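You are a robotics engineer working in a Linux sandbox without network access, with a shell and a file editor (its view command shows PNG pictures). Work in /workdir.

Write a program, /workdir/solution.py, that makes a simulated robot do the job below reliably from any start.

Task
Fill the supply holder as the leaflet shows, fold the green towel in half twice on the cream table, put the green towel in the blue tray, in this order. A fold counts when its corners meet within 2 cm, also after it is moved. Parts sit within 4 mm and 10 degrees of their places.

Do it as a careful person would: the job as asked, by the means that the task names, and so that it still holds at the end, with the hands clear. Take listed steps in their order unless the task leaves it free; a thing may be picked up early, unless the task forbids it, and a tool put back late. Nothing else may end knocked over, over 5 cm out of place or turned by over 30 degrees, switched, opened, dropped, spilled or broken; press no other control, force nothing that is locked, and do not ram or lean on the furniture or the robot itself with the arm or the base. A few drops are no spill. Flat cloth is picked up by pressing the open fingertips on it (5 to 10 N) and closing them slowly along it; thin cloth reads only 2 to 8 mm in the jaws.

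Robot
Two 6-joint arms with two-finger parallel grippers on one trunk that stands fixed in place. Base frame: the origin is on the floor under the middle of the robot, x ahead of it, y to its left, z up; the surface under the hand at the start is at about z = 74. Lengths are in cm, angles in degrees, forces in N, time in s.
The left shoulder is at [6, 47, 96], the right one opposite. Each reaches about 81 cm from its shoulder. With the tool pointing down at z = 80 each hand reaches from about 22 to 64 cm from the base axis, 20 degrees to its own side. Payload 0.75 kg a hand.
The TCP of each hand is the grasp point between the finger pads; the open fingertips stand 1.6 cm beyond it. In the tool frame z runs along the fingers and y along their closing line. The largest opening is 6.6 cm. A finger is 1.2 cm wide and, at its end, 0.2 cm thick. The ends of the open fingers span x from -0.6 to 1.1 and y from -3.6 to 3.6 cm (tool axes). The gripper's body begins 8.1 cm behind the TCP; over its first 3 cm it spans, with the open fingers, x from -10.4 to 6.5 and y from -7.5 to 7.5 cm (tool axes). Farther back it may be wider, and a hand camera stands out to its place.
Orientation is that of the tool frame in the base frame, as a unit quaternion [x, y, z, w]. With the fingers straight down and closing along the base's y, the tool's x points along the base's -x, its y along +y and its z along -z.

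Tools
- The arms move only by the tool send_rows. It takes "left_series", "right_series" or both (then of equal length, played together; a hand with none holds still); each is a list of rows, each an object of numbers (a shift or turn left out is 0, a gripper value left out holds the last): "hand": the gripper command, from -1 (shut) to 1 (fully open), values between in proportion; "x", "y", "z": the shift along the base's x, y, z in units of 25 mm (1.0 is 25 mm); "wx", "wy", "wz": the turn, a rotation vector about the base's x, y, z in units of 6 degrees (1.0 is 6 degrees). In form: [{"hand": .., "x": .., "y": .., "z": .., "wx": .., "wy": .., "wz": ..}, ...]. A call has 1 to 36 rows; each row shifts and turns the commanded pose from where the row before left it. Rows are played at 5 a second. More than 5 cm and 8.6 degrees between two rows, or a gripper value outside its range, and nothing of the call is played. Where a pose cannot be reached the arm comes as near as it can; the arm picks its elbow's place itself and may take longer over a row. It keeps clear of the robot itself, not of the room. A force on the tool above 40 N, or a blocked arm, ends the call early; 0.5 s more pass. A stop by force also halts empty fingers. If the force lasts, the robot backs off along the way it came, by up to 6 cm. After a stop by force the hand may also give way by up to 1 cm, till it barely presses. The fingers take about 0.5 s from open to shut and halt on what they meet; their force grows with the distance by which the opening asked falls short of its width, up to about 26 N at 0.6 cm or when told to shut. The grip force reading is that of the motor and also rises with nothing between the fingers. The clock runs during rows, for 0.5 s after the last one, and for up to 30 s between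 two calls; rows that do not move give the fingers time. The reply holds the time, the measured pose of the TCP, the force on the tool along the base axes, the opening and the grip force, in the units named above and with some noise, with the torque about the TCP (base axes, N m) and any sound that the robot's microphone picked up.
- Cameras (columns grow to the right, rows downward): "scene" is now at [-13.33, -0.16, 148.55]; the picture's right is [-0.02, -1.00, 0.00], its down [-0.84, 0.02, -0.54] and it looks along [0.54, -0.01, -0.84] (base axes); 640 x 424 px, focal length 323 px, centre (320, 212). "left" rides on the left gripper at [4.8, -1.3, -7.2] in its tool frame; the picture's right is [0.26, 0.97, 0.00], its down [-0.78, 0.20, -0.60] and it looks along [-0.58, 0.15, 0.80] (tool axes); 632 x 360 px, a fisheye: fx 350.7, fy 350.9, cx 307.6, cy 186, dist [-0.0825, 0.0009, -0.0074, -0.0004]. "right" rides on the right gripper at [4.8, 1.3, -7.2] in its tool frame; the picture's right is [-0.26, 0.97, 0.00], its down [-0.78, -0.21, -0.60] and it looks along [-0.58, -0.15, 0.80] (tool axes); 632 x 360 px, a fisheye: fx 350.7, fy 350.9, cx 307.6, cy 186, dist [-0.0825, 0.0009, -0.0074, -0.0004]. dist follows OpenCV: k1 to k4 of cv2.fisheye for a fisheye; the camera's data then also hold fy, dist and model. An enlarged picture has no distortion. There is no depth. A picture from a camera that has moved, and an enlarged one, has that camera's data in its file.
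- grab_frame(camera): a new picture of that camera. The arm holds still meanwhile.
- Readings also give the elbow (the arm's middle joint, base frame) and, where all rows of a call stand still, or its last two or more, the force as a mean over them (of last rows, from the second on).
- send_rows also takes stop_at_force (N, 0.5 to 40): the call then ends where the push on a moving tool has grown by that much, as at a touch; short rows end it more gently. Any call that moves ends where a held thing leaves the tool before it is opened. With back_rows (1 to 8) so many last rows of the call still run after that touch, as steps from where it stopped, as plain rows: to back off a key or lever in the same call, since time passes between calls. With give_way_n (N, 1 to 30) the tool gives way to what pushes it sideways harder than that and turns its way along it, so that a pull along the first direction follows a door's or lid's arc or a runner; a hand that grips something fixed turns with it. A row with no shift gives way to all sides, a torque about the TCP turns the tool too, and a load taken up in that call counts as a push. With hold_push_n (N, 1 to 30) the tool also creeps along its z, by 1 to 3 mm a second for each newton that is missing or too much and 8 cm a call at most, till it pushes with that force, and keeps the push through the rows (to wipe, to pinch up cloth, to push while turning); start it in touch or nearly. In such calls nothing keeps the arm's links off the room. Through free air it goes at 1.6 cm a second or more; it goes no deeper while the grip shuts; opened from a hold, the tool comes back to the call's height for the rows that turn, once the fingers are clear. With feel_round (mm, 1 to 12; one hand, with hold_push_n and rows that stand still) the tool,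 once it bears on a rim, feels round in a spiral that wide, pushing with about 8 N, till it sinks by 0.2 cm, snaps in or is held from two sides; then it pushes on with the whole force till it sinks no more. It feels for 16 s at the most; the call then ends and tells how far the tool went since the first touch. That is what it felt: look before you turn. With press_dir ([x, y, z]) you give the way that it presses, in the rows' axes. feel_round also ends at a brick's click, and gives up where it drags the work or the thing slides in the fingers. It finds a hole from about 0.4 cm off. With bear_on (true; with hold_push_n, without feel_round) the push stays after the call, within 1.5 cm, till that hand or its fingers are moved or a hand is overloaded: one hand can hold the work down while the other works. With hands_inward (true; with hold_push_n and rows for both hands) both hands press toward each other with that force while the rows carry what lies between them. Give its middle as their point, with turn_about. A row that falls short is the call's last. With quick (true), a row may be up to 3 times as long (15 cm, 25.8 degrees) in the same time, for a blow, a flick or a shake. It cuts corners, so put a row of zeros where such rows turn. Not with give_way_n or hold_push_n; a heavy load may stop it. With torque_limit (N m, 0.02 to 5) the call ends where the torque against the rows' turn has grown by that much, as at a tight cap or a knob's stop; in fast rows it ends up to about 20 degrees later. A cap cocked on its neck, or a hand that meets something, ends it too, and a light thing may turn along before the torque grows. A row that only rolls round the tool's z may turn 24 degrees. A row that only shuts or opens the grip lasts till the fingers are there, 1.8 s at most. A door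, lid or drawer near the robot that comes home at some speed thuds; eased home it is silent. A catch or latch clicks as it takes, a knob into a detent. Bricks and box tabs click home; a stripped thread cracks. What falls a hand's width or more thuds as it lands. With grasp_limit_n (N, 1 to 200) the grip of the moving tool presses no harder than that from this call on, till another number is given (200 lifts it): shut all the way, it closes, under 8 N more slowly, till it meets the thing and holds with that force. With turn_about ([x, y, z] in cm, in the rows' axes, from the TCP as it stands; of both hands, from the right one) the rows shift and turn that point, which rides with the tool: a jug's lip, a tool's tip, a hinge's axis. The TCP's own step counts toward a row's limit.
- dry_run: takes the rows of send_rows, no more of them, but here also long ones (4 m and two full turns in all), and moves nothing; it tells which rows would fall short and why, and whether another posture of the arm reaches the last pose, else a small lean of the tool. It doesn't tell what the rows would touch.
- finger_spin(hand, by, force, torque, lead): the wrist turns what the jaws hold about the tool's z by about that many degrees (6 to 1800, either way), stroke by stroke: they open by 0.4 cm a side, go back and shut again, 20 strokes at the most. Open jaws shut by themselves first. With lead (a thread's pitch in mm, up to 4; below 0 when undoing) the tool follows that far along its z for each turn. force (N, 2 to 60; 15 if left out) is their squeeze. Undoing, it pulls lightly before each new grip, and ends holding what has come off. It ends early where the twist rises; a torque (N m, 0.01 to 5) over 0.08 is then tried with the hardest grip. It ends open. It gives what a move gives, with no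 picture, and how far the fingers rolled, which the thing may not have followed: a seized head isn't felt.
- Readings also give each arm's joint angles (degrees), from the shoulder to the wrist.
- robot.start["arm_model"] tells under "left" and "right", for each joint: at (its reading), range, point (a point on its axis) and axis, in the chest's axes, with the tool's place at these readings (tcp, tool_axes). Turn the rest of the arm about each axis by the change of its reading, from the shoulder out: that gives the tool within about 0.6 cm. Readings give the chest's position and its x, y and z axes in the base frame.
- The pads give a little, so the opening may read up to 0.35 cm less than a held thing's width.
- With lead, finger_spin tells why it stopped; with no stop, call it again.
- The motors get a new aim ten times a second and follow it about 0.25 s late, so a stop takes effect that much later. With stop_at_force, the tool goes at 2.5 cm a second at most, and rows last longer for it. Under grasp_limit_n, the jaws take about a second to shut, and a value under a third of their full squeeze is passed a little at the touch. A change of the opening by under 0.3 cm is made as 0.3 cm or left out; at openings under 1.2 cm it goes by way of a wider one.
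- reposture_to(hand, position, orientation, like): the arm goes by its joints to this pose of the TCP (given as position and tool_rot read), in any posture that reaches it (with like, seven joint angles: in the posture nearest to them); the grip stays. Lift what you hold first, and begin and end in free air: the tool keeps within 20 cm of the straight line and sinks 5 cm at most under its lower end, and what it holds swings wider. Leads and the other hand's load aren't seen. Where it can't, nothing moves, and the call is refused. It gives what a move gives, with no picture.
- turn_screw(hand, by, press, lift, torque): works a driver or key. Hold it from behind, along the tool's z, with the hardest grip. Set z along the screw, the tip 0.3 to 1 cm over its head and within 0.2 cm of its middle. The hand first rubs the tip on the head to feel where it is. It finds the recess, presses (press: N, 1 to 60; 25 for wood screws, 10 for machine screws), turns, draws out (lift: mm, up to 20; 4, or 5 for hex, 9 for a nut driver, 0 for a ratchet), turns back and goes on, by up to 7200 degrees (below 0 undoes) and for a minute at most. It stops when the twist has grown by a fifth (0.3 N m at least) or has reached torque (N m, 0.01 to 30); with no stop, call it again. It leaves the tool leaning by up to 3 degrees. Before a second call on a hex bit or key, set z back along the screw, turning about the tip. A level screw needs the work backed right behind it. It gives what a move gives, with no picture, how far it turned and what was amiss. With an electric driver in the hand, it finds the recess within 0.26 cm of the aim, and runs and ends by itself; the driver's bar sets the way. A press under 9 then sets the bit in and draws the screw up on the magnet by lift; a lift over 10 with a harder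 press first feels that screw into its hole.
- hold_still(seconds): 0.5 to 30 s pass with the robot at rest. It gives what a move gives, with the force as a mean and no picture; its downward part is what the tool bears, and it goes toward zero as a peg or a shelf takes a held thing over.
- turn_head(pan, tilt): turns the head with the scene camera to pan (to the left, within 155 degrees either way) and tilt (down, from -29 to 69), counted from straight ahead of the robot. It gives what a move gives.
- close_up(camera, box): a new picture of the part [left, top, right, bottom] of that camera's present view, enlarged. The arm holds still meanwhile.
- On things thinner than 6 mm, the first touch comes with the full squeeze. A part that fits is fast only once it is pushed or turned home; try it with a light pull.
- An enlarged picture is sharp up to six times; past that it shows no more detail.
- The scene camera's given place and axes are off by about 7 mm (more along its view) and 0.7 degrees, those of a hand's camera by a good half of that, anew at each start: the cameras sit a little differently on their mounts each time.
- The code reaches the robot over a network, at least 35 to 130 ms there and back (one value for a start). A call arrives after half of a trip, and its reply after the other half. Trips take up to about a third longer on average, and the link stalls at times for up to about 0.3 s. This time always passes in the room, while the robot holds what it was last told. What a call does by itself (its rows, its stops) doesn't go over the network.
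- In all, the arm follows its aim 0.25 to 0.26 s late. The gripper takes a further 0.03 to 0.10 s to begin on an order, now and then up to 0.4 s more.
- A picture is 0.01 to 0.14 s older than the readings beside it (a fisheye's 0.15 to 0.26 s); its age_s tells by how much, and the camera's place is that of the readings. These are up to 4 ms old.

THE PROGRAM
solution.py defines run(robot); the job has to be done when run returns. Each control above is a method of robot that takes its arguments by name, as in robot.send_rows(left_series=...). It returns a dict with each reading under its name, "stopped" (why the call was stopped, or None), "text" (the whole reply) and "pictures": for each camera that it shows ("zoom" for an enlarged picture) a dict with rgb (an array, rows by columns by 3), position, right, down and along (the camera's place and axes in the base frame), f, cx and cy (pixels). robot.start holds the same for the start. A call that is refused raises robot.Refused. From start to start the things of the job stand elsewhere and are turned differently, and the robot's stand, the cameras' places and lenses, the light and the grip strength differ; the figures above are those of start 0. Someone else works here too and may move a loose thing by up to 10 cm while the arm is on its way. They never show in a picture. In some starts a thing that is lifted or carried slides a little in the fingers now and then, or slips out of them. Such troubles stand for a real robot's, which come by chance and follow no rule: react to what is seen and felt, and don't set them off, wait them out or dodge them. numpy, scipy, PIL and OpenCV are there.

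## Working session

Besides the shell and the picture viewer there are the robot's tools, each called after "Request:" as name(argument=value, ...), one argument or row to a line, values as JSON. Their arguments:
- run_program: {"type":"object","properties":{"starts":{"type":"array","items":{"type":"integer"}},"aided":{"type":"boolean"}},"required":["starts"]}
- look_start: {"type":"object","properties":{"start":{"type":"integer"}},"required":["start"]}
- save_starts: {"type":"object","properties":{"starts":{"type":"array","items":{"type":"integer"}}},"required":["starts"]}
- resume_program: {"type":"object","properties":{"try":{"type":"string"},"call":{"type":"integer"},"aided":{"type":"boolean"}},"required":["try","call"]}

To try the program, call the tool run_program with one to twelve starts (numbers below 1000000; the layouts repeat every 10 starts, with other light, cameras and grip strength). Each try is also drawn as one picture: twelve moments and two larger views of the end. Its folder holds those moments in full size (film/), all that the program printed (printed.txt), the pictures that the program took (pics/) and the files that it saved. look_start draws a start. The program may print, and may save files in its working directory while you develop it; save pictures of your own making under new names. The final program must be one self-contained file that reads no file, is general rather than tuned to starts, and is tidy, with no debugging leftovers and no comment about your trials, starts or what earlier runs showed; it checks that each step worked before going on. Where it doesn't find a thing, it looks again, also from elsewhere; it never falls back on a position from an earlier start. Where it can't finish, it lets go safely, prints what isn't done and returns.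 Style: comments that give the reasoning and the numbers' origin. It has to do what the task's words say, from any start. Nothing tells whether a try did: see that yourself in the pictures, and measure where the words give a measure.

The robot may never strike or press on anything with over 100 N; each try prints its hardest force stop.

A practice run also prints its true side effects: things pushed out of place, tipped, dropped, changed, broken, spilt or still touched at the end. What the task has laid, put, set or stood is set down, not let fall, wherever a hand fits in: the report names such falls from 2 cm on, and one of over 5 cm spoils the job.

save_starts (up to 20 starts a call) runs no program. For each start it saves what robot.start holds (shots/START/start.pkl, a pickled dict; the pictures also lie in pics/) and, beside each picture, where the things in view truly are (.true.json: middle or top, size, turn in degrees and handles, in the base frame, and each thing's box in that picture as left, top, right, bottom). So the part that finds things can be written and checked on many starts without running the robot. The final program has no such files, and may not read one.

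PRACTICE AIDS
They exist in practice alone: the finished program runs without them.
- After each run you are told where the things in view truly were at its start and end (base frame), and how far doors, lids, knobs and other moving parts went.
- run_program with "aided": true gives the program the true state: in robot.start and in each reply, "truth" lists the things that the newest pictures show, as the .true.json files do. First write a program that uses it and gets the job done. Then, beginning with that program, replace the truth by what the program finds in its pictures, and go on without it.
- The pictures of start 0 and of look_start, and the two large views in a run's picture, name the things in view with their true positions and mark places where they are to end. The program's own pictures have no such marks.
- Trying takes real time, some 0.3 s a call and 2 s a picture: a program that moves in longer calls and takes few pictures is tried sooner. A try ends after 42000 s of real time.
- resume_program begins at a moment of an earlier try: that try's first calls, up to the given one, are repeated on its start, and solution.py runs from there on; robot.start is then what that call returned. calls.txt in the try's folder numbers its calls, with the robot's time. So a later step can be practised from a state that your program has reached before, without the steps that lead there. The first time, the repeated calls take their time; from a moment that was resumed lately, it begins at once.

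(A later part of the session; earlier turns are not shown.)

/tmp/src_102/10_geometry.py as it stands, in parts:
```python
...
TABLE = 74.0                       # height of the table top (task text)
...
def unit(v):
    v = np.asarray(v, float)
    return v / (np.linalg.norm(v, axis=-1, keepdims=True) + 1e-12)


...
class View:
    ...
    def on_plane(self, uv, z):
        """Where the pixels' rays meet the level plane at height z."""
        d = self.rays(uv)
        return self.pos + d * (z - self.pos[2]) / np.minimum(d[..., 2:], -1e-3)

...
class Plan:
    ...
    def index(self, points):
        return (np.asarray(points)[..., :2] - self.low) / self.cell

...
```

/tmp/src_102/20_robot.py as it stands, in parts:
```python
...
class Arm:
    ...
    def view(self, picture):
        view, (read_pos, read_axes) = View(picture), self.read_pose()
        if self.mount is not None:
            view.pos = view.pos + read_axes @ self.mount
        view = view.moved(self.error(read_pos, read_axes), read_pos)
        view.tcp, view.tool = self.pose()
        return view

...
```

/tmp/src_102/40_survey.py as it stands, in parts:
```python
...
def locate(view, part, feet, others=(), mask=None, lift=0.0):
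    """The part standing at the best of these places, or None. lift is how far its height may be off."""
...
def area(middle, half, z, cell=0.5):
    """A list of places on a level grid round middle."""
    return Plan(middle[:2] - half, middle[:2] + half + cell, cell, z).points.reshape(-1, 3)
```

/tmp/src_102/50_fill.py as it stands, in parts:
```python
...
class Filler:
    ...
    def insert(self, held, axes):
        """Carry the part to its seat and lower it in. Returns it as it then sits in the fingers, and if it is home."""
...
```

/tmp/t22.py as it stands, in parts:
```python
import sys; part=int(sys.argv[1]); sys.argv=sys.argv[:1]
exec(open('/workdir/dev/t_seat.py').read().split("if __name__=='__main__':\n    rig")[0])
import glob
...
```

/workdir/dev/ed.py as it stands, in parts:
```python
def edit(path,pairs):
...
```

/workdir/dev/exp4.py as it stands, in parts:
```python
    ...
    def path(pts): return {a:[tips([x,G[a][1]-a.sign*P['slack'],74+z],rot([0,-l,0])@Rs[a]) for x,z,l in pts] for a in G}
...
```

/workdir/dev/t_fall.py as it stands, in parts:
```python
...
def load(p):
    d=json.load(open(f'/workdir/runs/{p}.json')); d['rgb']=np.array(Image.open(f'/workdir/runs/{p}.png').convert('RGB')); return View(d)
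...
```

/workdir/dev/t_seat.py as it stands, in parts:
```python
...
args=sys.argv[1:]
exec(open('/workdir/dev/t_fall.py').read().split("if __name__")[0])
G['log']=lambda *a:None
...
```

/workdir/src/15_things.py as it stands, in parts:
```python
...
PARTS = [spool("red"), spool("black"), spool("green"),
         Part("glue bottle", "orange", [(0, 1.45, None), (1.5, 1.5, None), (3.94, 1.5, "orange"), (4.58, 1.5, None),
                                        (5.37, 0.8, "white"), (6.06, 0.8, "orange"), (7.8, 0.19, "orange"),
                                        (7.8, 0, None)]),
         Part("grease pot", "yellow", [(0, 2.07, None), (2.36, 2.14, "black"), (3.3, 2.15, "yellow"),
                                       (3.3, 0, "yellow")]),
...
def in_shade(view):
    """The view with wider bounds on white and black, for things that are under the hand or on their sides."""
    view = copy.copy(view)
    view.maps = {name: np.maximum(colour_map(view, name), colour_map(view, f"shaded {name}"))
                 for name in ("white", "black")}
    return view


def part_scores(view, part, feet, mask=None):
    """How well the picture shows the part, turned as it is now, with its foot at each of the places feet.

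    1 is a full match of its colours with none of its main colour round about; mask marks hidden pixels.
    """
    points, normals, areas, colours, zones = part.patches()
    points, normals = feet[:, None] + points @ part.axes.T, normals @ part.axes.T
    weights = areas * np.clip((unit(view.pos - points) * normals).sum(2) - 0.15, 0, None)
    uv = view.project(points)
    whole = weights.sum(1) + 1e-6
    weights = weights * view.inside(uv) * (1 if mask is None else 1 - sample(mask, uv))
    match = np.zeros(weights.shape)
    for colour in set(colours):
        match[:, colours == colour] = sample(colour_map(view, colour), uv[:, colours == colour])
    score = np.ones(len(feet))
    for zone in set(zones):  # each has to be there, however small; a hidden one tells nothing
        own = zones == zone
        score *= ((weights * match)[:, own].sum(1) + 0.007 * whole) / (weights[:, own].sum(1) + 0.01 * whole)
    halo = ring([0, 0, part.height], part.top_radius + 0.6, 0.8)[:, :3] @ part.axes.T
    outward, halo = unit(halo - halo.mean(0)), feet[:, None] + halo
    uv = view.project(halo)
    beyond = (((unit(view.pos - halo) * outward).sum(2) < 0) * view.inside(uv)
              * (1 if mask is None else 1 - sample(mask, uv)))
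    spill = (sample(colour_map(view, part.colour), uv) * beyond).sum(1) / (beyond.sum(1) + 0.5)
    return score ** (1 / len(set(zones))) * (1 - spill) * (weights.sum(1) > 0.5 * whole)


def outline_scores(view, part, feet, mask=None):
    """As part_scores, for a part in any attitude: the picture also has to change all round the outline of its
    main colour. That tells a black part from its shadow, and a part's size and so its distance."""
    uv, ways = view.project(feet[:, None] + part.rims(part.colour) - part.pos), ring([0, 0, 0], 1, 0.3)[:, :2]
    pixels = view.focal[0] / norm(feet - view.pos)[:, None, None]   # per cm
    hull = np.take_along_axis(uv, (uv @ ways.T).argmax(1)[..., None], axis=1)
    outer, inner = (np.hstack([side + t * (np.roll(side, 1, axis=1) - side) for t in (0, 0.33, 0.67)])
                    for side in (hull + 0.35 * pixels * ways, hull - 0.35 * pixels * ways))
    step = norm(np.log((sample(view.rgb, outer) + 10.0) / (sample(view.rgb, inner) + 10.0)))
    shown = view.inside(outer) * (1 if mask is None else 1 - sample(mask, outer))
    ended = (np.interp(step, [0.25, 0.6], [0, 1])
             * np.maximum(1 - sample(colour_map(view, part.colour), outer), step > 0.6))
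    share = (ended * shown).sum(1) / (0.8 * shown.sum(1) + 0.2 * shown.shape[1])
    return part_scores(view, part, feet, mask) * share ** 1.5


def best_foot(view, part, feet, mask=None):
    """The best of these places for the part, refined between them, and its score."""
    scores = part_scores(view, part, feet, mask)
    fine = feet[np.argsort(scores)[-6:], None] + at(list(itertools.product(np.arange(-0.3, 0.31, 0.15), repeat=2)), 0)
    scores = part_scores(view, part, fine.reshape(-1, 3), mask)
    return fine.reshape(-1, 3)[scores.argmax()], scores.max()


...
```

```bash
cd /workdir && cat > /tmp/t32.py <<'E'
import sys,re
src=open('/workdir/dev/t_fall.py').read().split("if __name__")[0]
exec(src)
import inspect
code=open('/workdir/src/15_things.py').read()
fn=code[code.index('def part_scores'):code.index('def outline_scores')]
v=in_shade(load('102_start527/pics/110_left'))
c=v.on_plane(np.array([[312.,80.]]),TABLE+5)[0]
for cut in (0.15,0.25,0.3,0.35):
    exec(fn.replace('- 0.15, 0','- %s, 0'%cut))
    p=PARTS[3]
    print(cut,best_foot(v,p,area(c,11,TABLE)))
E
python3 /tmp/t32.py; sed -n 1,30p dev/t_fall.py; cat /tmp/t22.py | head -40; cat dev/t_seat.py
```

```text
0.15 (array([49.11, 37.1 , 74.  ]), np.float64(0.5796594911597597))
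0.25 (array([49.11, 37.1 , 74.  ]), np.float64(0.5796594911597597))
0.3 (array([49.11, 37.1 , 74.  ]), np.float64(0.5796594911597597))
0.35 (array([49.11, 37.1 , 74.  ]), np.float64(0.5796594911597597))
import json,sys,os,time,numpy as np,cv2
from PIL import Image
os.makedirs('/tmp/mock',exist_ok=True); src=open('/workdir/solution.py').read(); os.chdir('/tmp/mock'); os.system('rm -f k*.jpg')
G={'__name__':'sol'}; exec(compile(src,'solution.py','exec'),G); globals().update({k:v for k,v in G.items() if not k.startswith('__')}); G['log']=print
def load(p):
    d=json.load(open(f'/workdir/runs/{p}.json')); d['rgb']=np.array(Image.open(f'/workdir/runs/{p}.png').convert('RGB')); return View(d)
if __name__=='__main__':
  for p,k in (('091_start423/pics/147_zoom',1),('091_start421/pics/104_zoom',0),('091_start423/pics/135_left',1),('091_start421/pics/091_left',0),('091_start421/pics/094_left',0),('091_start423/pics/147_zoom',3),('091_start423/pics/147_zoom',4),('091_start423/pics/147_zoom',5),('091_start423/pics/147_zoom',2),('091_start423/pics/031_left',0),('091_start421/pics/104_zoom',1),('091_start421/pics/104_zoom',5)):
    v=load(p); t=time.time(); pl=Plan([26,20],[66,60],0.6,TABLE+2.3).points.reshape(-1,3)
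    mask=((v.rgb.max(2)<70)&('left' in p)).astype(np.uint8); mask=cv2.morphologyEx(mask,cv2.MORPH_OPEN,disc(22)); mask=cv2.dilate(mask,disc(12))
    if '031' in p:
        c=v.on_plane(np.array([320,100.]),TABLE+2); pl=c+np.array(list(itertools.product(np.arange(-2.1,2.2,.7),repeat=3)))
    f=locate_fallen(v,PARTS[k],pl,mask=mask if 'left' in p else None,depth=0.2 if 'zoom' in p else .6); print(p,k,time.time()-t); keep(v,[f] if f else [])
import sys; part=int(sys.argv[1]); sys.argv=sys.argv[:1]
exec(open('/workdir/dev/t_seat.py').read().split("if __name__=='__main__':\n    rig")[0])
import glob
G['keep']=lambda *a,**k:None
o=G['fit_in_scene']; rec=[]
def fs(view,thing):
    t,s=o(view,thing); rec.append((t,s,view)); return t,s
G['fit_in_scene']=fs
seen={}
for d in sorted(glob.glob('/workdir/runs/0[6-9]*_start*')):
    if all(os.path.exists(f'{d}/pics/{n}_zoom.png') for n in ('006','007','008','009')): seen[int(d.split('start')[1])]=os.path.basename(d)
for s,run in sorted(seen.items())[part::2]:
    rec.clear(); rig=R(run); ov=rig.zoom()
    try:
        holder=find_holder(rig,ov); hs=max(rec,key=lambda r:r[1]); rec.clear(); tray=find_tray(rig,ov); ts=max(r[1] for r in rec)
        h2=level_scene(rig,holder,tray,ov.pos)[0]
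        v=hs[2].moved(rig.scene_error,SCENE_PIVOT)
        ch,sh=align(v,h2,[0,0,5,1,1,0],(8,6,4,3,2),h2.world([6,0,0]))
        lf=find_leaflet(rig,ov.moved(rig.scene_error,SCENE_PIVOT))
        print(run,'h %.2f z %.1f'%(hs[1],holder.pos[2]),'t %.2f z %.1f'%(ts,tray.pos[2]),'roll %.2f'%rig.scene_error[0],'refit',ch[[2,3,4]].round(2),round(sh,2),'leaflet',lf is not None,flush=True)
    except Exception as e: print(run,'EXC',repr(e),flush=True)
# replays the survey of a run on its saved zoom pictures, then the seat check on later zooms
import sys,glob
args=sys.argv[1:]
exec(open('/workdir/dev/t_fall.py').read().split("if __name__")[0])
G['log']=lambda *a:None
class R:
    def __init__(s,run):
        s.q=sorted(glob.glob(f'/workdir/runs/{run}/pics/*_zoom.png')); s.scene_error=np.zeros(6)
    def park(s):pass
    def aim_head(s,*a):pass
    def zoom(s,*a,**k):
        p=s.q.pop(0); return load(p[len('/workdir/runs/'):-4]).moved(s.scene_error,SCENE_PIVOT)
def replay(run):
    rig=R(run); ov=rig.zoom()
    holder,tray=find_holder(rig,ov),find_tray(rig,ov)
    holder=level_scene(rig,holder,tray,ov.pos)[0]
    ov=ov.moved(rig.scene_error,SCENE_PIVOT)
    seats,leaflet=find_leaflet(rig,ov)
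    rig.left=None
    return rig,Filler(rig,holder,leaflet,seats,30)
if __name__=='__main__':
    rig,f=replay(args[0]); print(f.holder.pos,heading(f.holder.axes[:,0]),rig.scene_error)
    for n in args[1:]:
        v=load(f'{args[0]}/pics/{n}_zoom').moved(rig.scene_error,SCENE_PIVOT)
        parts=[p.posed(f.seat(p),np.eye(3)) for p in PARTS]
        for p in parts:
            oth=[q for q in parts if q is not p]+[f.holder]
            foot,score=best_foot(v,p,area(p.pos,3.5,p.pos[2]))
            fd=locate(v,p,area(p.pos,3.5,p.pos[2]),oth)
            print(n,p.name,(foot-p.pos).round(2),round(score,2),fd and (fd.pos-p.pos).round(2))
        keep(v,parts+[f.holder])
```

```bash
cd /workdir && sed -i "s/exec(fn.replace('- 0.15, 0','- %s, 0'%cut))/exec(fn.replace('- 0.15, 0','- %s, 0'%cut),G)/" /tmp/t32.py && cat >> /tmp/t32.py <<'E'
    f=locate(v,p,area(c,11,TABLE),lift=0.4); print(f and f.pos)
E
python3 /tmp/t32.py; grep -n "seen None" -B3 -A8 runs/102_start527/log.txt | head -40; python3 dev/t_seat.py 102_start518 179
```

```text
0.15 (array([49.11, 37.1 , 74.  ]), np.float64(0.5796594911597597))
[49.22 37.06 74.48]
0.25 (array([49.56, 37.1 , 74.  ]), np.float64(0.8463085268265319))
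[49.22 37.05 74.5 ]
0.3 (array([49.56, 37.1 , 74.  ]), np.float64(0.8598023940764218))
[49.22 37.05 74.5 ]
0.35 (array([49.41, 37.1 , 74.  ]), np.float64(0.8683422914384383))
[49.22 37.05 74.49]
84-[163]  foot [0.11 0.09 0.17] true (array([68.1, 28.8,  0.2]), 0)
85-[165] == glue bottle
86-[168]  travel 8.8 [ 0.17 -0.13  1.43]
87:[170]  seen None
88-[170] SETBACK the glue bottle is no longer where it was
89-[175] CHECK red spool [ 0.11 -0.    0.  ] (array([68.3, 43.1,  0. ]), 0)
90-[175] CHECK black spool [0.14 0.03 0.  ] (array([68.3, 36. ,  0. ]), 0)
91-[175] CHECK green spool [0.06 0.1  0.  ] (array([68.2, 28.8,  0. ]), 0)
92-[178]   fallen glue bottle 263 [np.float64(0.84), np.float64(0.4), np.float64(0.35)] [(np.float64(0.82), [0.0, 0.0, 1.0]), (np.float64(0.17), [0.9, 0.5, 0.0]), (np.float64(0.08), [0.7, 0.4, 0.5])] [50.08 37.34 76.61]
93-[178] glue bottle [49.84 37.2  74.  ] 0
94-[179]   fallen grease pot 283 [np.float64(0.97), np.float64(0.6), np.float64(0.59)] [(np.float64(0.74), [-0.1, -0.0, 1.0]), (np.float64(0.29), [-0.3, -0.1, 0.9]), (np.float64(0.25), [-0.3, -0.2, 0.9])] [62.83 51.54 76.62]
95-[179] grease pot [63.61 52.05 74.  ] 4
[49.95 37.19 74.  ] -0.08053631677577355 [-0.79  0.    0.   -0.02  0.    0.02]
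179 red spool [0.2 0.  0. ] 0.98 [0.1  0.07 0.  ]
179 black spool [0. 0. 0.] 0.97 [-0.07  0.05  0.  ]
179 green spool [0.15 0.   0.  ] 0.95 [-0.01  0.11  0.  ]
179 glue bottle [0.   0.15 0.  ] 0.98 [0.09 0.18 0.  ]
179 grease pot [0.15 0.15 0.  ] 0.8 [0.07 0.04 0.  ]
179 fuse jar [0.15 0.   0.  ] 1.0 [-0.06 -0.06 -0.  ]
```

```bash
cd /workdir && python3 dev/t_fall.py > /tmp/fall_before.txt 2>&1; python3 - <<'E'
import sys; sys.path.insert(0,'dev')
from ed import edit
edit('src/15_things.py',[('''    weights = areas * np.clip((unit(view.pos - points) * normals).sum(2) - 0.15, 0, None)
''','''    weights = areas * np.clip((unit(view.pos - points) * normals).sum(2) - 0.3, 0, None)   # grazing faces shine
''')])
E
./build.sh && python3 dev/t_fall.py > /tmp/fall_after.txt 2>&1; for f in before after; do grep fallen /tmp/fall_$f.txt | sed 's/np.float64//g' | cut -c1-200; echo; done; python3 dev/t_seat.py 102_start518 179
```

```text
[49.95 37.19 74.  ] -0.08053631677577355 [-0.79  0.    0.   -0.02  0.    0.02]
179 red spool [0.   0.15 0.  ] 0.98 [0.1  0.07 0.  ]
179 black spool [0. 0. 0.] 0.98 [-0.07  0.05  0.  ]
179 green spool [0.15 0.   0.  ] 0.95 [-0.01  0.11  0.  ]
179 glue bottle [0.   0.15 0.  ] 0.99 [0.09 0.18 0.  ]
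179 grease pot [0.15 0.15 0.  ] 0.81 [0.07 0.04 0.  ]
179 fuse jar [0. 0. 0.] 1.0 [-0.06 -0.06 -0.  ]
```

```bash
cd /workdir && cat src/20_robot.py src/30_calib.py
```

```text
# ---------------------------------------------------------------- arms

def finger_rings(opening):
    """Cross-sections of both fingers from tip to root, in tool axes, four corners each (measured in side views)."""
    sections = [(1.7, -0.5, 0.75, 0.0, 0.25), (0.85, -0.75, 0.95, 0.0, 0.5), (0.0, -1.0, 1.1, 0.0, 0.8),
                (-1.0, -1.35, 1.3, 0.05, 1.2), (-2.0, -1.7, 1.5, 0.1, 1.6), (-3.0, -2.15, 1.8, 0.15, 2.0),
                (-4.0, -2.6, 2.1, 0.2, 2.3), (-5.5, -3.1, 2.8, 0.3, 2.7)]   # z, x from, x to, inner and outer face
    return np.array([[[[x, side * (opening / 2 + y), z] for x in (x0, x1) for y in (inner, outer)]
                      for z, x0, x1, inner, outer in sections] for side in (-1, 1)])


def hand_points(opening):
    """Points on the outside of the hand, in tool axes: fingers, their rail, and the cameras on both sides."""
    rings = finger_rings(opening)
    boxes = [([-2, -7.6, -9.8], [2, 7.6, -7.3]), ([2, -2.3, -9.4], [6.4, 2.3, -7.0]),
             ([-12, -2.3, -13.8], [-7, 2.3, -9.4])]
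    solid = [np.stack(np.meshgrid(*(np.linspace(a, b, int((b - a) / 1.5) + 2) for a, b in zip(*box))), -1)
             for box in boxes]
    return np.vstack([p.reshape(-1, 3) for p in [rings, (rings[:, :, 1] + rings[:, :, 3]) / 2] + solid])


def tool(yaw=0.0, lean=0.0):
    """Tool axes: fingers down, the hand leaning back towards the robot by lean, all turned about the vertical by yaw."""
    return rot([0, 0, yaw]) @ rot([0, -lean, 0]) @ DOWN


def tips(xy, height, axes):
    """The pose that has the middle of the fingertips this high over the table."""
    return at(xy, TABLE + height) - TIP * axes[:, 2], axes


class Arm:
    """One arm: its kinematics and what has been learned of the error of its readings.

    'True' poses are in the frame of the scene camera, in which everything is located.
    """

    JOINTS = [0, 1, 3, 4, 5, 6]    # the third of the seven listed joints is locked
    REACH = 59.3                   # shoulder to wrist: 60.6 when stretched, less a margin
    WRIST = 20.0                   # wrist to TCP (arm model)
    # Degrees that each joint's command has to go back before friction lets the joint follow. Measured by
    # reversing them, and taken a little low so as not to overshoot; the shoulder's holds at 50 cm of reach.
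    PLAY = np.array([0.35, 1.3, 0.9, 0.2, 0.1, 0.0])

    def __init__(self, rig, side):
        self.rig, self.side = rig, side
        self.sign = 1 if side == "left" else -1
        self.model = rig.state["arm_model"][side]
        self.chest = np.array(rig.state["chest position"], float)
        self.shoulder = self.chest + self.model["point"][1]
        self.ready = [32, self.sign * 38, 98], DOWN   # on the robot's side of the things, and over them
        self.sightings = []        # (read TCP, Jacobian, error as turn and shift)
        self.mount = None          # true less given place of the hand camera, tool axes
        self.lead = np.zeros(6)    # where each joint's command stands in its play, from -1 to 1

    def reading(self, name):
        return self.rig.state[f"{self.side}_{name}"]

    @property
    def width(self):
        return self.reading("grip_width")

    def read_pose(self):
        return np.array(self.reading("position"), float), Rotation.from_quat(self.reading("tool_rot")).as_matrix()

    def _kinematics(self, angles):
        """TCP, tool axes, and the Jacobian (turn, shift) per degree of each joint."""
        m, turn, shift, axes, points = self.model, np.eye(3), self.chest, [], []
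        for j in self.JOINTS:
            axis, point = np.array(m["axis"][j]), np.array(m["point"][j])
            axes.append(turn @ axis)
            points.append(turn @ point + shift)
            step = rot(axis * (angles[j] - m["at"][j]))
            shift, turn = shift + turn @ (point - step @ point), turn @ step
        tcp, axes = turn @ m["tcp"] + shift, np.array(axes)
        jacobian = np.hstack([axes, np.radians(np.cross(axes, tcp - np.array(points)))]).T
        return tcp, turn @ np.array(m["tool_axes"]).T, jacobian

    def _jacobian_at(self, pos, axes):
        angles = np.array(self.reading("joint angles"), float)
        for _ in range(25):
            tcp, tool, jacobian = self._kinematics(angles)
            miss = np.r_[rotvec(axes @ tool.T), pos - tcp]
            if norm(miss) < 0.3:
                break
            step = np.linalg.solve(jacobian.T @ jacobian + 1e-3 * np.eye(6), jacobian.T @ miss)
            angles[self.JOINTS] += step / max(1, np.abs(step).max() / 20)
        return jacobian

    @staticmethod
    def _covariance(a, b):
        """Prior of the error at two poses: offsets of the joints (the wrist's are the large ones),
        the scene camera's own error, and a part that changes over a hand's length or two."""
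        joints = np.diag(np.square([1.0, 1.0, 1.0, 4.0, 2.0, 3.0]))
        common = np.diag(np.square([0.5] * 3 + [1.0] * 3))
        local = np.diag(np.square([0.5] * 3 + [0.35] * 3)) * np.exp(-0.5 * (norm(a[0] - b[0]) / 15) ** 2)
        return a[1] @ joints @ b[1].T + common + local

    def learn(self, pos, axes):
        """Note that the tool is truly at this pose now."""
        read_pos, read_axes = self.read_pose()
        error = np.r_[rotvec(axes @ read_axes.T), pos - read_pos]
        self.sightings = [s for s in self.sightings if norm(s[0] - read_pos) > 2.5]
        self.sightings.append((read_pos, self._jacobian_at(read_pos, read_axes), error))
        play = np.diag(np.square(([0.35] * 3 + [0.15] * 3) * len(self.sightings)))
        gram = np.block([[self._covariance(a, b) for b in self.sightings] for a in self.sightings])
        self.weights = np.linalg.solve(gram + play, np.concatenate([s[2] for s in self.sightings]))

    def error(self, pos, axes):
        """Expected error (turn, shift) of the readings at a pose: a Gaussian process over the sightings."""
        if not self.sightings:
            return np.zeros(6)
        here = (pos, self._jacobian_at(pos, axes))
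        return np.hstack([self._covariance(here, s) for s in self.sightings]) @ self.weights

    def pose(self):
        """Best estimate of the true pose."""
        pos, axes = self.read_pose()
        error = self.error(pos, axes)
        return pos + error[3:], rot(error[:3]) @ axes

    def fingertips(self):
        """Best estimate of the point between the fingertips."""
        pos, axes = self.pose()
        return pos + TIP * axes[:, 2]

    def to_reading(self, pos, axes):
        """What the arm will read when it is truly at this pose."""
        error = np.zeros(6)
        for _ in range(2):
            error = self.error(pos - error[3:], rot(-error[:3]) @ axes)
        return pos - error[3:], rot(-error[:3]) @ axes

    def reaches(self, pos, axes):
        pos, axes = self.to_reading(np.asarray(pos, float), axes)
        return norm(pos - self.WRIST * axes[:, 2] - self.shoulder) < self.REACH

    def lean_for(self, xy, height, axes):
        """How far the hand has to lean back towards the robot for its fingertips to reach this place."""
        return next((lean for lean in range(0, 30, 2) if self.reaches(*tips(xy, height, rot([0, -lean, 0]) @ axes))), 30)

    def reachable(self, xy, height, axes):
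        """The fingertips' pose, with as much of that lean as the reach asks."""
        return tips(xy, height, rot([0, -self.lean_for(xy, height, axes), 0]) @ axes)

    def look(self):
        """A hand picture, its camera placed by the best estimate; view.tcp and view.tool are the pose with it."""
        self.rig.call("hold_still", seconds=0.5)  # the picture is up to 0.26 s old: let the arm settle
        return self.view(self.rig.call("grab_frame", camera=self.side)["pictures"][self.side])

    def view(self, picture):
        view, (read_pos, read_axes) = View(picture), self.read_pose()
        if self.mount is not None:
            view.pos = view.pos + read_axes @ self.mount
        view = view.moved(self.error(read_pos, read_axes), read_pos)
        view.tcp, view.tool = self.pose()
        return view

    def correct(self, change):
        """Learn from a picture whose camera had to be moved by change (about the TCP) to fit."""
        pos, axes = self.pose()
        self.learn(pos + change[3:], rot(change[:3]) @ axes)

    def go(self, *poses, **options):
        return self.rig.move({self: poses}, **options)

    def can_go(self, *poses):
        """Whether the robot itself expects to get through these poses."""
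        reply = self.rig.robot.dry_run(**{f"{self.side}_series": [row(leg) for leg in self.legs(poses)]})
        return not reply.get(f"{self.side} hand would fall short")

    def legs(self, poses):
        """The (turn, shift) from each of these true poses to the next, beginning where the tool is."""
        read = [self.read_pose()] + [self.to_reading(np.asarray(p, float), r) for p, r in poses]
        return [np.r_[rotvec(b[1] @ a[1].T), b[0] - a[0]] for a, b in zip(read, read[1:])]

    def rows(self, steps):
        """Rows for these steps (turn, shift), with the play added for each joint that reverses."""
        angles, rows = np.array(self.reading("joint angles"), float), []
        for step in steps:
            tcp, _, jacobian = self._kinematics(angles)
            turns = np.linalg.solve(jacobian.T @ jacobian + 1e-5 * np.eye(6), jacobian.T @ step).clip(-20, 20)
            angles[self.JOINTS] += turns
            cross = np.clip(self.lead + np.clip(turns / 0.08, -1, 1), -1, 1) - self.lead
            self.lead += cross
            play = self.PLAY * [1, norm((tcp - self.shoulder)[:2]) / 50, 1, 1, 1, 1]
            rows.append(row(step + jacobian @ (cross * play / 2)))
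        return rows

    def nudge(self, point, shift, down=0.0):
        """Shift a point of the tool (tool axes) sideways by a few millimetres while the tool sinks by down.

        The shift is left to the wrist, whose play is the smallest: half a centimetre tilts the tool by under
        two degrees, and shoulder and elbow need not reverse. A small roll to and fro keeps the wrist from sticking.
        """
        axes = self.pose()[1]
        wrist = self._kinematics(np.array(self.reading("joint angles"), float))[2][:, 3:5]
        moves = wrist[3:] + np.radians(np.cross(wrist[:3].T, axes @ point)).T
        step = wrist @ np.linalg.lstsq(moves[:2], shift[:2], rcond=0.1)[0].clip(-3, 3) - np.r_[0, 0, 0, UP * down]
        roll = np.r_[2 * self.read_pose()[1][:, 2], 0, 0, 0]
        return self.send(self.rows([step / 2 + roll, step / 2 - roll]))["stopped"]

    def send(self, rows, **options):
        return self.rig.call("send_rows", **{f"{self.side}_series": rows}, **options)

    def grip(self, width, rows=3, **options):
        return self.send([{"hand": hand_value(width)}] + [{}] * (rows - 1), **options)


def hand_value(width):
    """Gripper command for an opening in cm."""
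    return float(np.clip(2 * width / FULL - 1, -1, 1))


def row(step):
    """A row of send_rows from a turn in degrees and a shift in cm."""
    return dict(zip(("wx", "wy", "wz", "x", "y", "z"), (np.asarray(step, float) / np.repeat([6, 2.5], 3)).tolist()))


SCENE_PIVOT = np.array([50.0, 0.0, TABLE])


class Rig:
    """The robot with its latest readings."""

    def __init__(self, robot):
        self.robot, self.state = robot, dict(robot.start)
        self.left, self.right = Arm(self, "left"), Arm(self, "right")
        self.frame = None                 # the scene camera's whole view, for aiming its enlargements
        self.scene_error = np.zeros(6)    # its true less its given place: turn about SCENE_PIVOT, shift

    def call(self, name, **arguments):
        reply = getattr(self.robot, name)(**arguments)
        self.state.update(reply)
        return reply

    def play(self, paths, speed, opening):
        """Send the rows that lead through these poses. Returns why the robot stopped, or None."""
        steps = {arm: [] for arm in paths}
        for legs in zip(*(arm.legs(poses) for arm, poses in paths.items())):
            # Five rows a second; 3.4 cm and 6 degrees a row leave room for the play under the rows' limit.
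            count = int(np.ceil(max(max(norm(leg[3:]) * 5 / min(speed, 17), norm(leg[:3]) / 6, 2) for leg in legs)))
            for arm, leg in zip(paths, legs):
                steps[arm] += [leg / count] * count
        series = {arm: arm.rows(steps[arm]) for arm in paths}
        for rows in series.values():
            if opening is not None:
                rows[0]["hand"] = hand_value(opening)
        for first in range(0, len(next(iter(series.values()))), 36):
            part = slice(first, first + 36)
            ends = {arm: arm.read_pose()[0] + np.sum(steps[arm][part], axis=0)[3:] for arm in paths}
            stopped = self.call("send_rows", **{f"{arm.side}_series": series[arm][part] for arm in paths})["stopped"]
            if stopped or any(norm(arm.read_pose()[0] - ends[arm]) > 4 for arm in paths):
                break
        return stopped

    def move(self, paths, speed=15.0, opening=None, cloth=False):
        """Lead one or both tools through lists of true poses, at speed cm/s. Tells whether they got there.

        A pose that is out of reach ends the robot's call, so the move goes on from there to the next one. Cloth
        that settles flatter in the fingers also ends it, as if it had left them: then the move is just resumed.
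        """
        for _ in range(5):
            routes = {arm: np.array([arm.pose()[0]] + [pos for pos, _ in poses]) for arm, poses in paths.items()}
            stopped = self.play(paths, speed, opening)
            gaps = [norm(route - arm.pose()[0]) for arm, route in routes.items()]
            if not stopped and max(gap[-1] for gap in gaps) < 2.5:
                return True
            log('  SHORT',[(a.side,a.pose()[0],r[1:].ravel()) for a,r in routes.items()],stopped and stopped[:70],self.state['text'][:200]) #DEV
            if stopped and not (cloth and "left the tool" in stopped):
                break
            if not stopped and len(gaps[0]) == 2:   # it is the last pose that is out of reach
                break
            detours = sum(gap[:-1] + gap[1:] - norm(np.diff(route, axis=0)) for gap, route in zip(gaps, routes.values()))
            leg = min(np.argmin(detours) + (not stopped), len(detours) - 1)
            paths = {arm: poses[leg:] for arm, poses in paths.items()}
        return False

    def park(self):
        """Both hands up and to the sides, where they hide nothing from the scene camera."""
        self.move({arm: [([25, arm.sign * 50, 108], DOWN)] for arm in (self.left, self.right)}, speed=20)

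    def withdraw(self):
        """Let go of anything in the fingers, go straight up out of the way of things, and park."""
        arms = (self.left, self.right)
        for arm in arms:
            arm.grip(arm.width + 1.5)   # no wider, as other things may stand close by
        self.move({arm: [(at(pos, max(pos[2], TABLE + 14)), axes)] for arm in arms for pos, axes in [arm.pose()]}, 12)
        self.park()

    def aim_head(self, pan, tilt):
        self.call("turn_head", pan=pan, tilt=tilt)
        self.call("hold_still", seconds=0.5)
        self.frame = View(self.call("grab_frame", camera="scene")["pictures"]["scene"])

    def zoom(self, points, margin=4):
        """An enlarged scene picture that shows these points."""
        frame = self.frame.moved(self.scene_error, SCENE_PIVOT)
        uv = frame.project(np.asarray(points, float).reshape(-1, 3))
        low = np.clip(uv.min(0) - margin, 0, frame.size - 20)
        high = np.clip(uv.max(0) + margin, low + 19, frame.size - 1)
        reply = self.call("close_up", camera="scene", box=[int(v) for v in np.r_[low, high]])
        return View(reply["pictures"]["zoom"]).moved(self.scene_error, SCENE_PIVOT)


def persist(rig, step, *arguments, tries=3, regroup=None):
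    """Do a step, starting it afresh with empty, parked hands (and after regroup) at each setback."""
    for _ in range(tries):
        try:
            return step(*arguments)
        except Setback as setback:
            reason = str(setback)
            print(f"Setback: {reason}.")
            log('SETBACK',reason) #DEV
            rig.withdraw()
            if regroup:
                regroup()
    raise Trouble(reason)

# ---------------------------------------------------------------- where the hands truly are

def greenness(rgb):
    """How far green exceeds both other colours: about 0.16 on the towel's checks, 0 on table and tray."""
    c = blur(rgb, 0.7)
    return np.clip((c[..., 1] - np.maximum(c[..., 0], c[..., 2])) / (c.sum(2) + 30), 0, 1)


def finger_mask(arm, view, margin=9):
    """The pixels of a hand picture that the fingers or the lens's dark corners may hide."""
    mask = np.zeros(view.rgb.shape[:2], np.uint8)
    for rings in finger_rings(arm.width):
        uv = view.project(view.tcp + rings @ view.tool.T)
        for near, far in zip(uv, uv[1:]):
            cv2.fillConvexPoly(mask, cv2.convexHull(np.vstack([near, far]).astype(np.int32)), 1)
    pixels = np.dstack(np.meshgrid(np.arange(view.size[0]), np.arange(view.size[1])))
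    return cv2.dilate(mask | (norm(pixels - view.centre) > 312), disc(margin))


def find_mount(arm, views):
    """The hand camera's true less given place, from where the open fingertips show; None if they don't.

    The views have different backgrounds, so only the black fingers are dark in all of them.
    """
    view = views[-1]
    tips = view.tcp + np.array([[0.6, s * (arm.width / 2 + 0.06), TIP] for s in (-1, 1)]) @ view.tool.T
    value, seen = np.max([blur(v.rgb, 1.0).max(2) for v in views], axis=0), []
    for tip, side in zip(tips, (-1, 1)):
        expected = view.project(tip)
        u, v = view.project(tip + view.tool @ [0.0, side * 0.9, -2.6]).astype(int)  # well inside that finger
        dark = (value < 1.4 * np.percentile(value[v - 15:v + 16, u - 15:u + 16], 40) + 20).astype(np.uint8)
        labels = cv2.connectedComponents(dark & cv2.dilate(cv2.morphologyEx(dark, cv2.MORPH_OPEN, disc(4)), disc(4)))[1]
        finger = np.bincount(labels[v - 15:v + 16, u - 15:u + 16].ravel(), minlength=2)[1:].argmax() + 1
        pixels = np.argwhere(labels == finger)[:, ::-1]
        pixels = pixels[norm(pixels - expected) < 55]
        if len(pixels) < 100:
            return None
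        outward = unit(view.project(tip + view.tool @ [0.1, -side * 0.04, 0]) - expected)
        seen.append(pixels[np.argsort(pixels @ outward)[-3:]].mean(0))
    fit = least_squares(lambda d: (view.project(tips - view.tool @ d) - seen).ravel(), np.zeros(3))
    return fit.x if np.abs(fit.fun).max() < 3 and norm(fit.x) < 1.8 else None


def match_towel(view, mask, plan, pattern, span):
    """Move a hand camera till its picture of the flat towel matches pattern (greenness on plan).

    All turns up to span degrees are tried, since the checks repeat. Returns (correlation, change).
    """
    uv = np.dstack(np.meshgrid(np.arange(6, view.size[0] - 6, 4), np.arange(4, view.size[1] - 4, 4))).reshape(-1, 2)
    uv = uv[(mask[uv[:, 1], uv[:, 0]] == 0) & (view.rays(uv)[:, 2] < -0.55)]
    rays, green, tcp = view.rays(uv), greenness(view.rgb), view.tcp

    def standard(values):
        return (values - values.mean(-1, keepdims=True)) / (values.std(-1, keepdims=True) + 1e-6)

    def hits(change, every):
        turn = rot(change[:3])
        origin, d = tcp + turn @ (view.pos - tcp) + change[3:], rays[::every] @ turn.T
        return plan.index(origin + d * (plan.z - origin[2]) / d[:, 2:])

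    def refine(change, reference, seen, every):
        def misfit(x):
            return standard(sample(reference, hits(x, every))) - seen

        def slopes(x):  # wide differences: the look-up resolves 1/32 pixel only
            return np.column_stack([(misfit(x + e) - misfit(x - e)) / (2 * e.max())
                                    for e in np.diag([0.1] * 3 + [0.03] * 3)])
        fit = least_squares(misfit, change, slopes, loss="soft_l1", f_scale=0.5, max_nfev=25, x_scale=[3] * 3 + [1] * 3)
        return 1 - np.mean(fit.fun ** 2) / 2, fit.x

    coarse, seen = blur(pattern, 0.35 / plan.cell), standard(sample(blur(green, 4), uv[::5]))
    shifts = np.array(list(itertools.product(np.arange(-2, 2.1), repeat=2)))
    candidates = []
    for turn in itertools.product(np.arange(-span, span + 0.1, 2), repeat=3):
        scores = standard(sample(coarse, hits(np.r_[turn, 0, 0, 0], 5) + shifts[:, None] / plan.cell)) @ seen
        candidates.append((scores.max(), np.r_[turn, shifts[scores.argmax()], 0]))
    candidates.sort(key=lambda c: -c[0])
    _, best = max((refine(c, coarse, seen, 5) for _, c in candidates[:8]), key=lambda c: c[0])
    return refine(best, blur(pattern, 0.1 / plan.cell), standard(sample(blur(green, 1), uv)), 1)


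def sight_towel(arm, towel):
    """Learn the arm's error here from a hand picture of the flat towel. False if the towel doesn't match."""
    view = arm.look()
    check_unmoved(arm.rig, towel.view, towel.outline, "green", "towel")
    score, change = match_towel(view, finger_mask(arm, view), towel.plan, towel.pattern, 3 if arm.sightings else 9)
    if score > 0.8:
        arm.correct(change)
    log('sight',arm.side,round(score,2),change) #DEV
    return score > 0.8


def first_sighting(arm, towel):
    """Find the hand camera's mount and then the arm's error, over the middle of the flat towel."""
    views = []
    for ahead, aside in ((-7, 2), (-10, 5), (-10, 12), (-5, 8), (-12, 0)):
        arm.go(arm.reachable(towel.middle + [ahead, arm.sign * aside, 0], 14, DOWN), speed=17, opening=FULL)
        if arm.mount is None:
            views.append(arm.look())
            arm.mount = find_mount(arm, views) if len(views) > 1 else None
            log('mount',arm.side,len(views),arm.mount) #DEV
        if arm.mount is not None and sight_towel(arm, towel):
            return
    if not sight_towel(arm, towel):
        raise Setback(f"the {arm.side} hand's camera does not recognise the towel")


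def sight_thing(arm, view, thing, span, others=()):
    """Learn the arm's error here, up to about span cm, from a fixed thing's edges in a hand picture."""
    mask = finger_mask(arm, view)
    start = rough_shift(view, thing, span, others, mask)
    spread = np.array([1.5, 1.5, 1.5, 0.5, 0.5, 0.4]) * span
    change, share = align(view, thing, spread, (12, 8, 5, 3, 2, 2), view.tcp, start, others, mask)
    log(' thing',type(thing).__name__,change,round(share,2),len(seen_edges(view,thing,others,mask)[0])) #DEV
    keep(view,[thing.moved(change,view.tcp)]+list(others[-1:]),others[:-1],mask) #DEV
    if share > 0.4:
        arm.correct(-change)
    return share > 0.4


def check_unmoved(rig, before, points, colour, name):
    """Someone else may have moved the thing round these points since the scene picture before was taken.
    Its colour then shows where there was none; a hand that is now in the way only hides some of it."""
    plan = Plan(points.min(0) - 2.5, points.max(0) + 2.5, 0.2, TABLE)
    now = rig.zoom(block(plan.points[0, 0], plan.points[-1, -1]))
    was = cv2.dilate(plan.draw(before, colour_map(before, colour)), disc(2)) > 0.1
    new = (plan.draw(now, colour_map(now, colour)) > 0.7) & ~was & before.inside(before.project(plan.points))
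    log('  new',name,round(new.sum()*plan.cell**2,1)) #DEV
    if new.sum() * plan.cell ** 2 > 8:
        raise Setback(f"the {name} has been moved")
```

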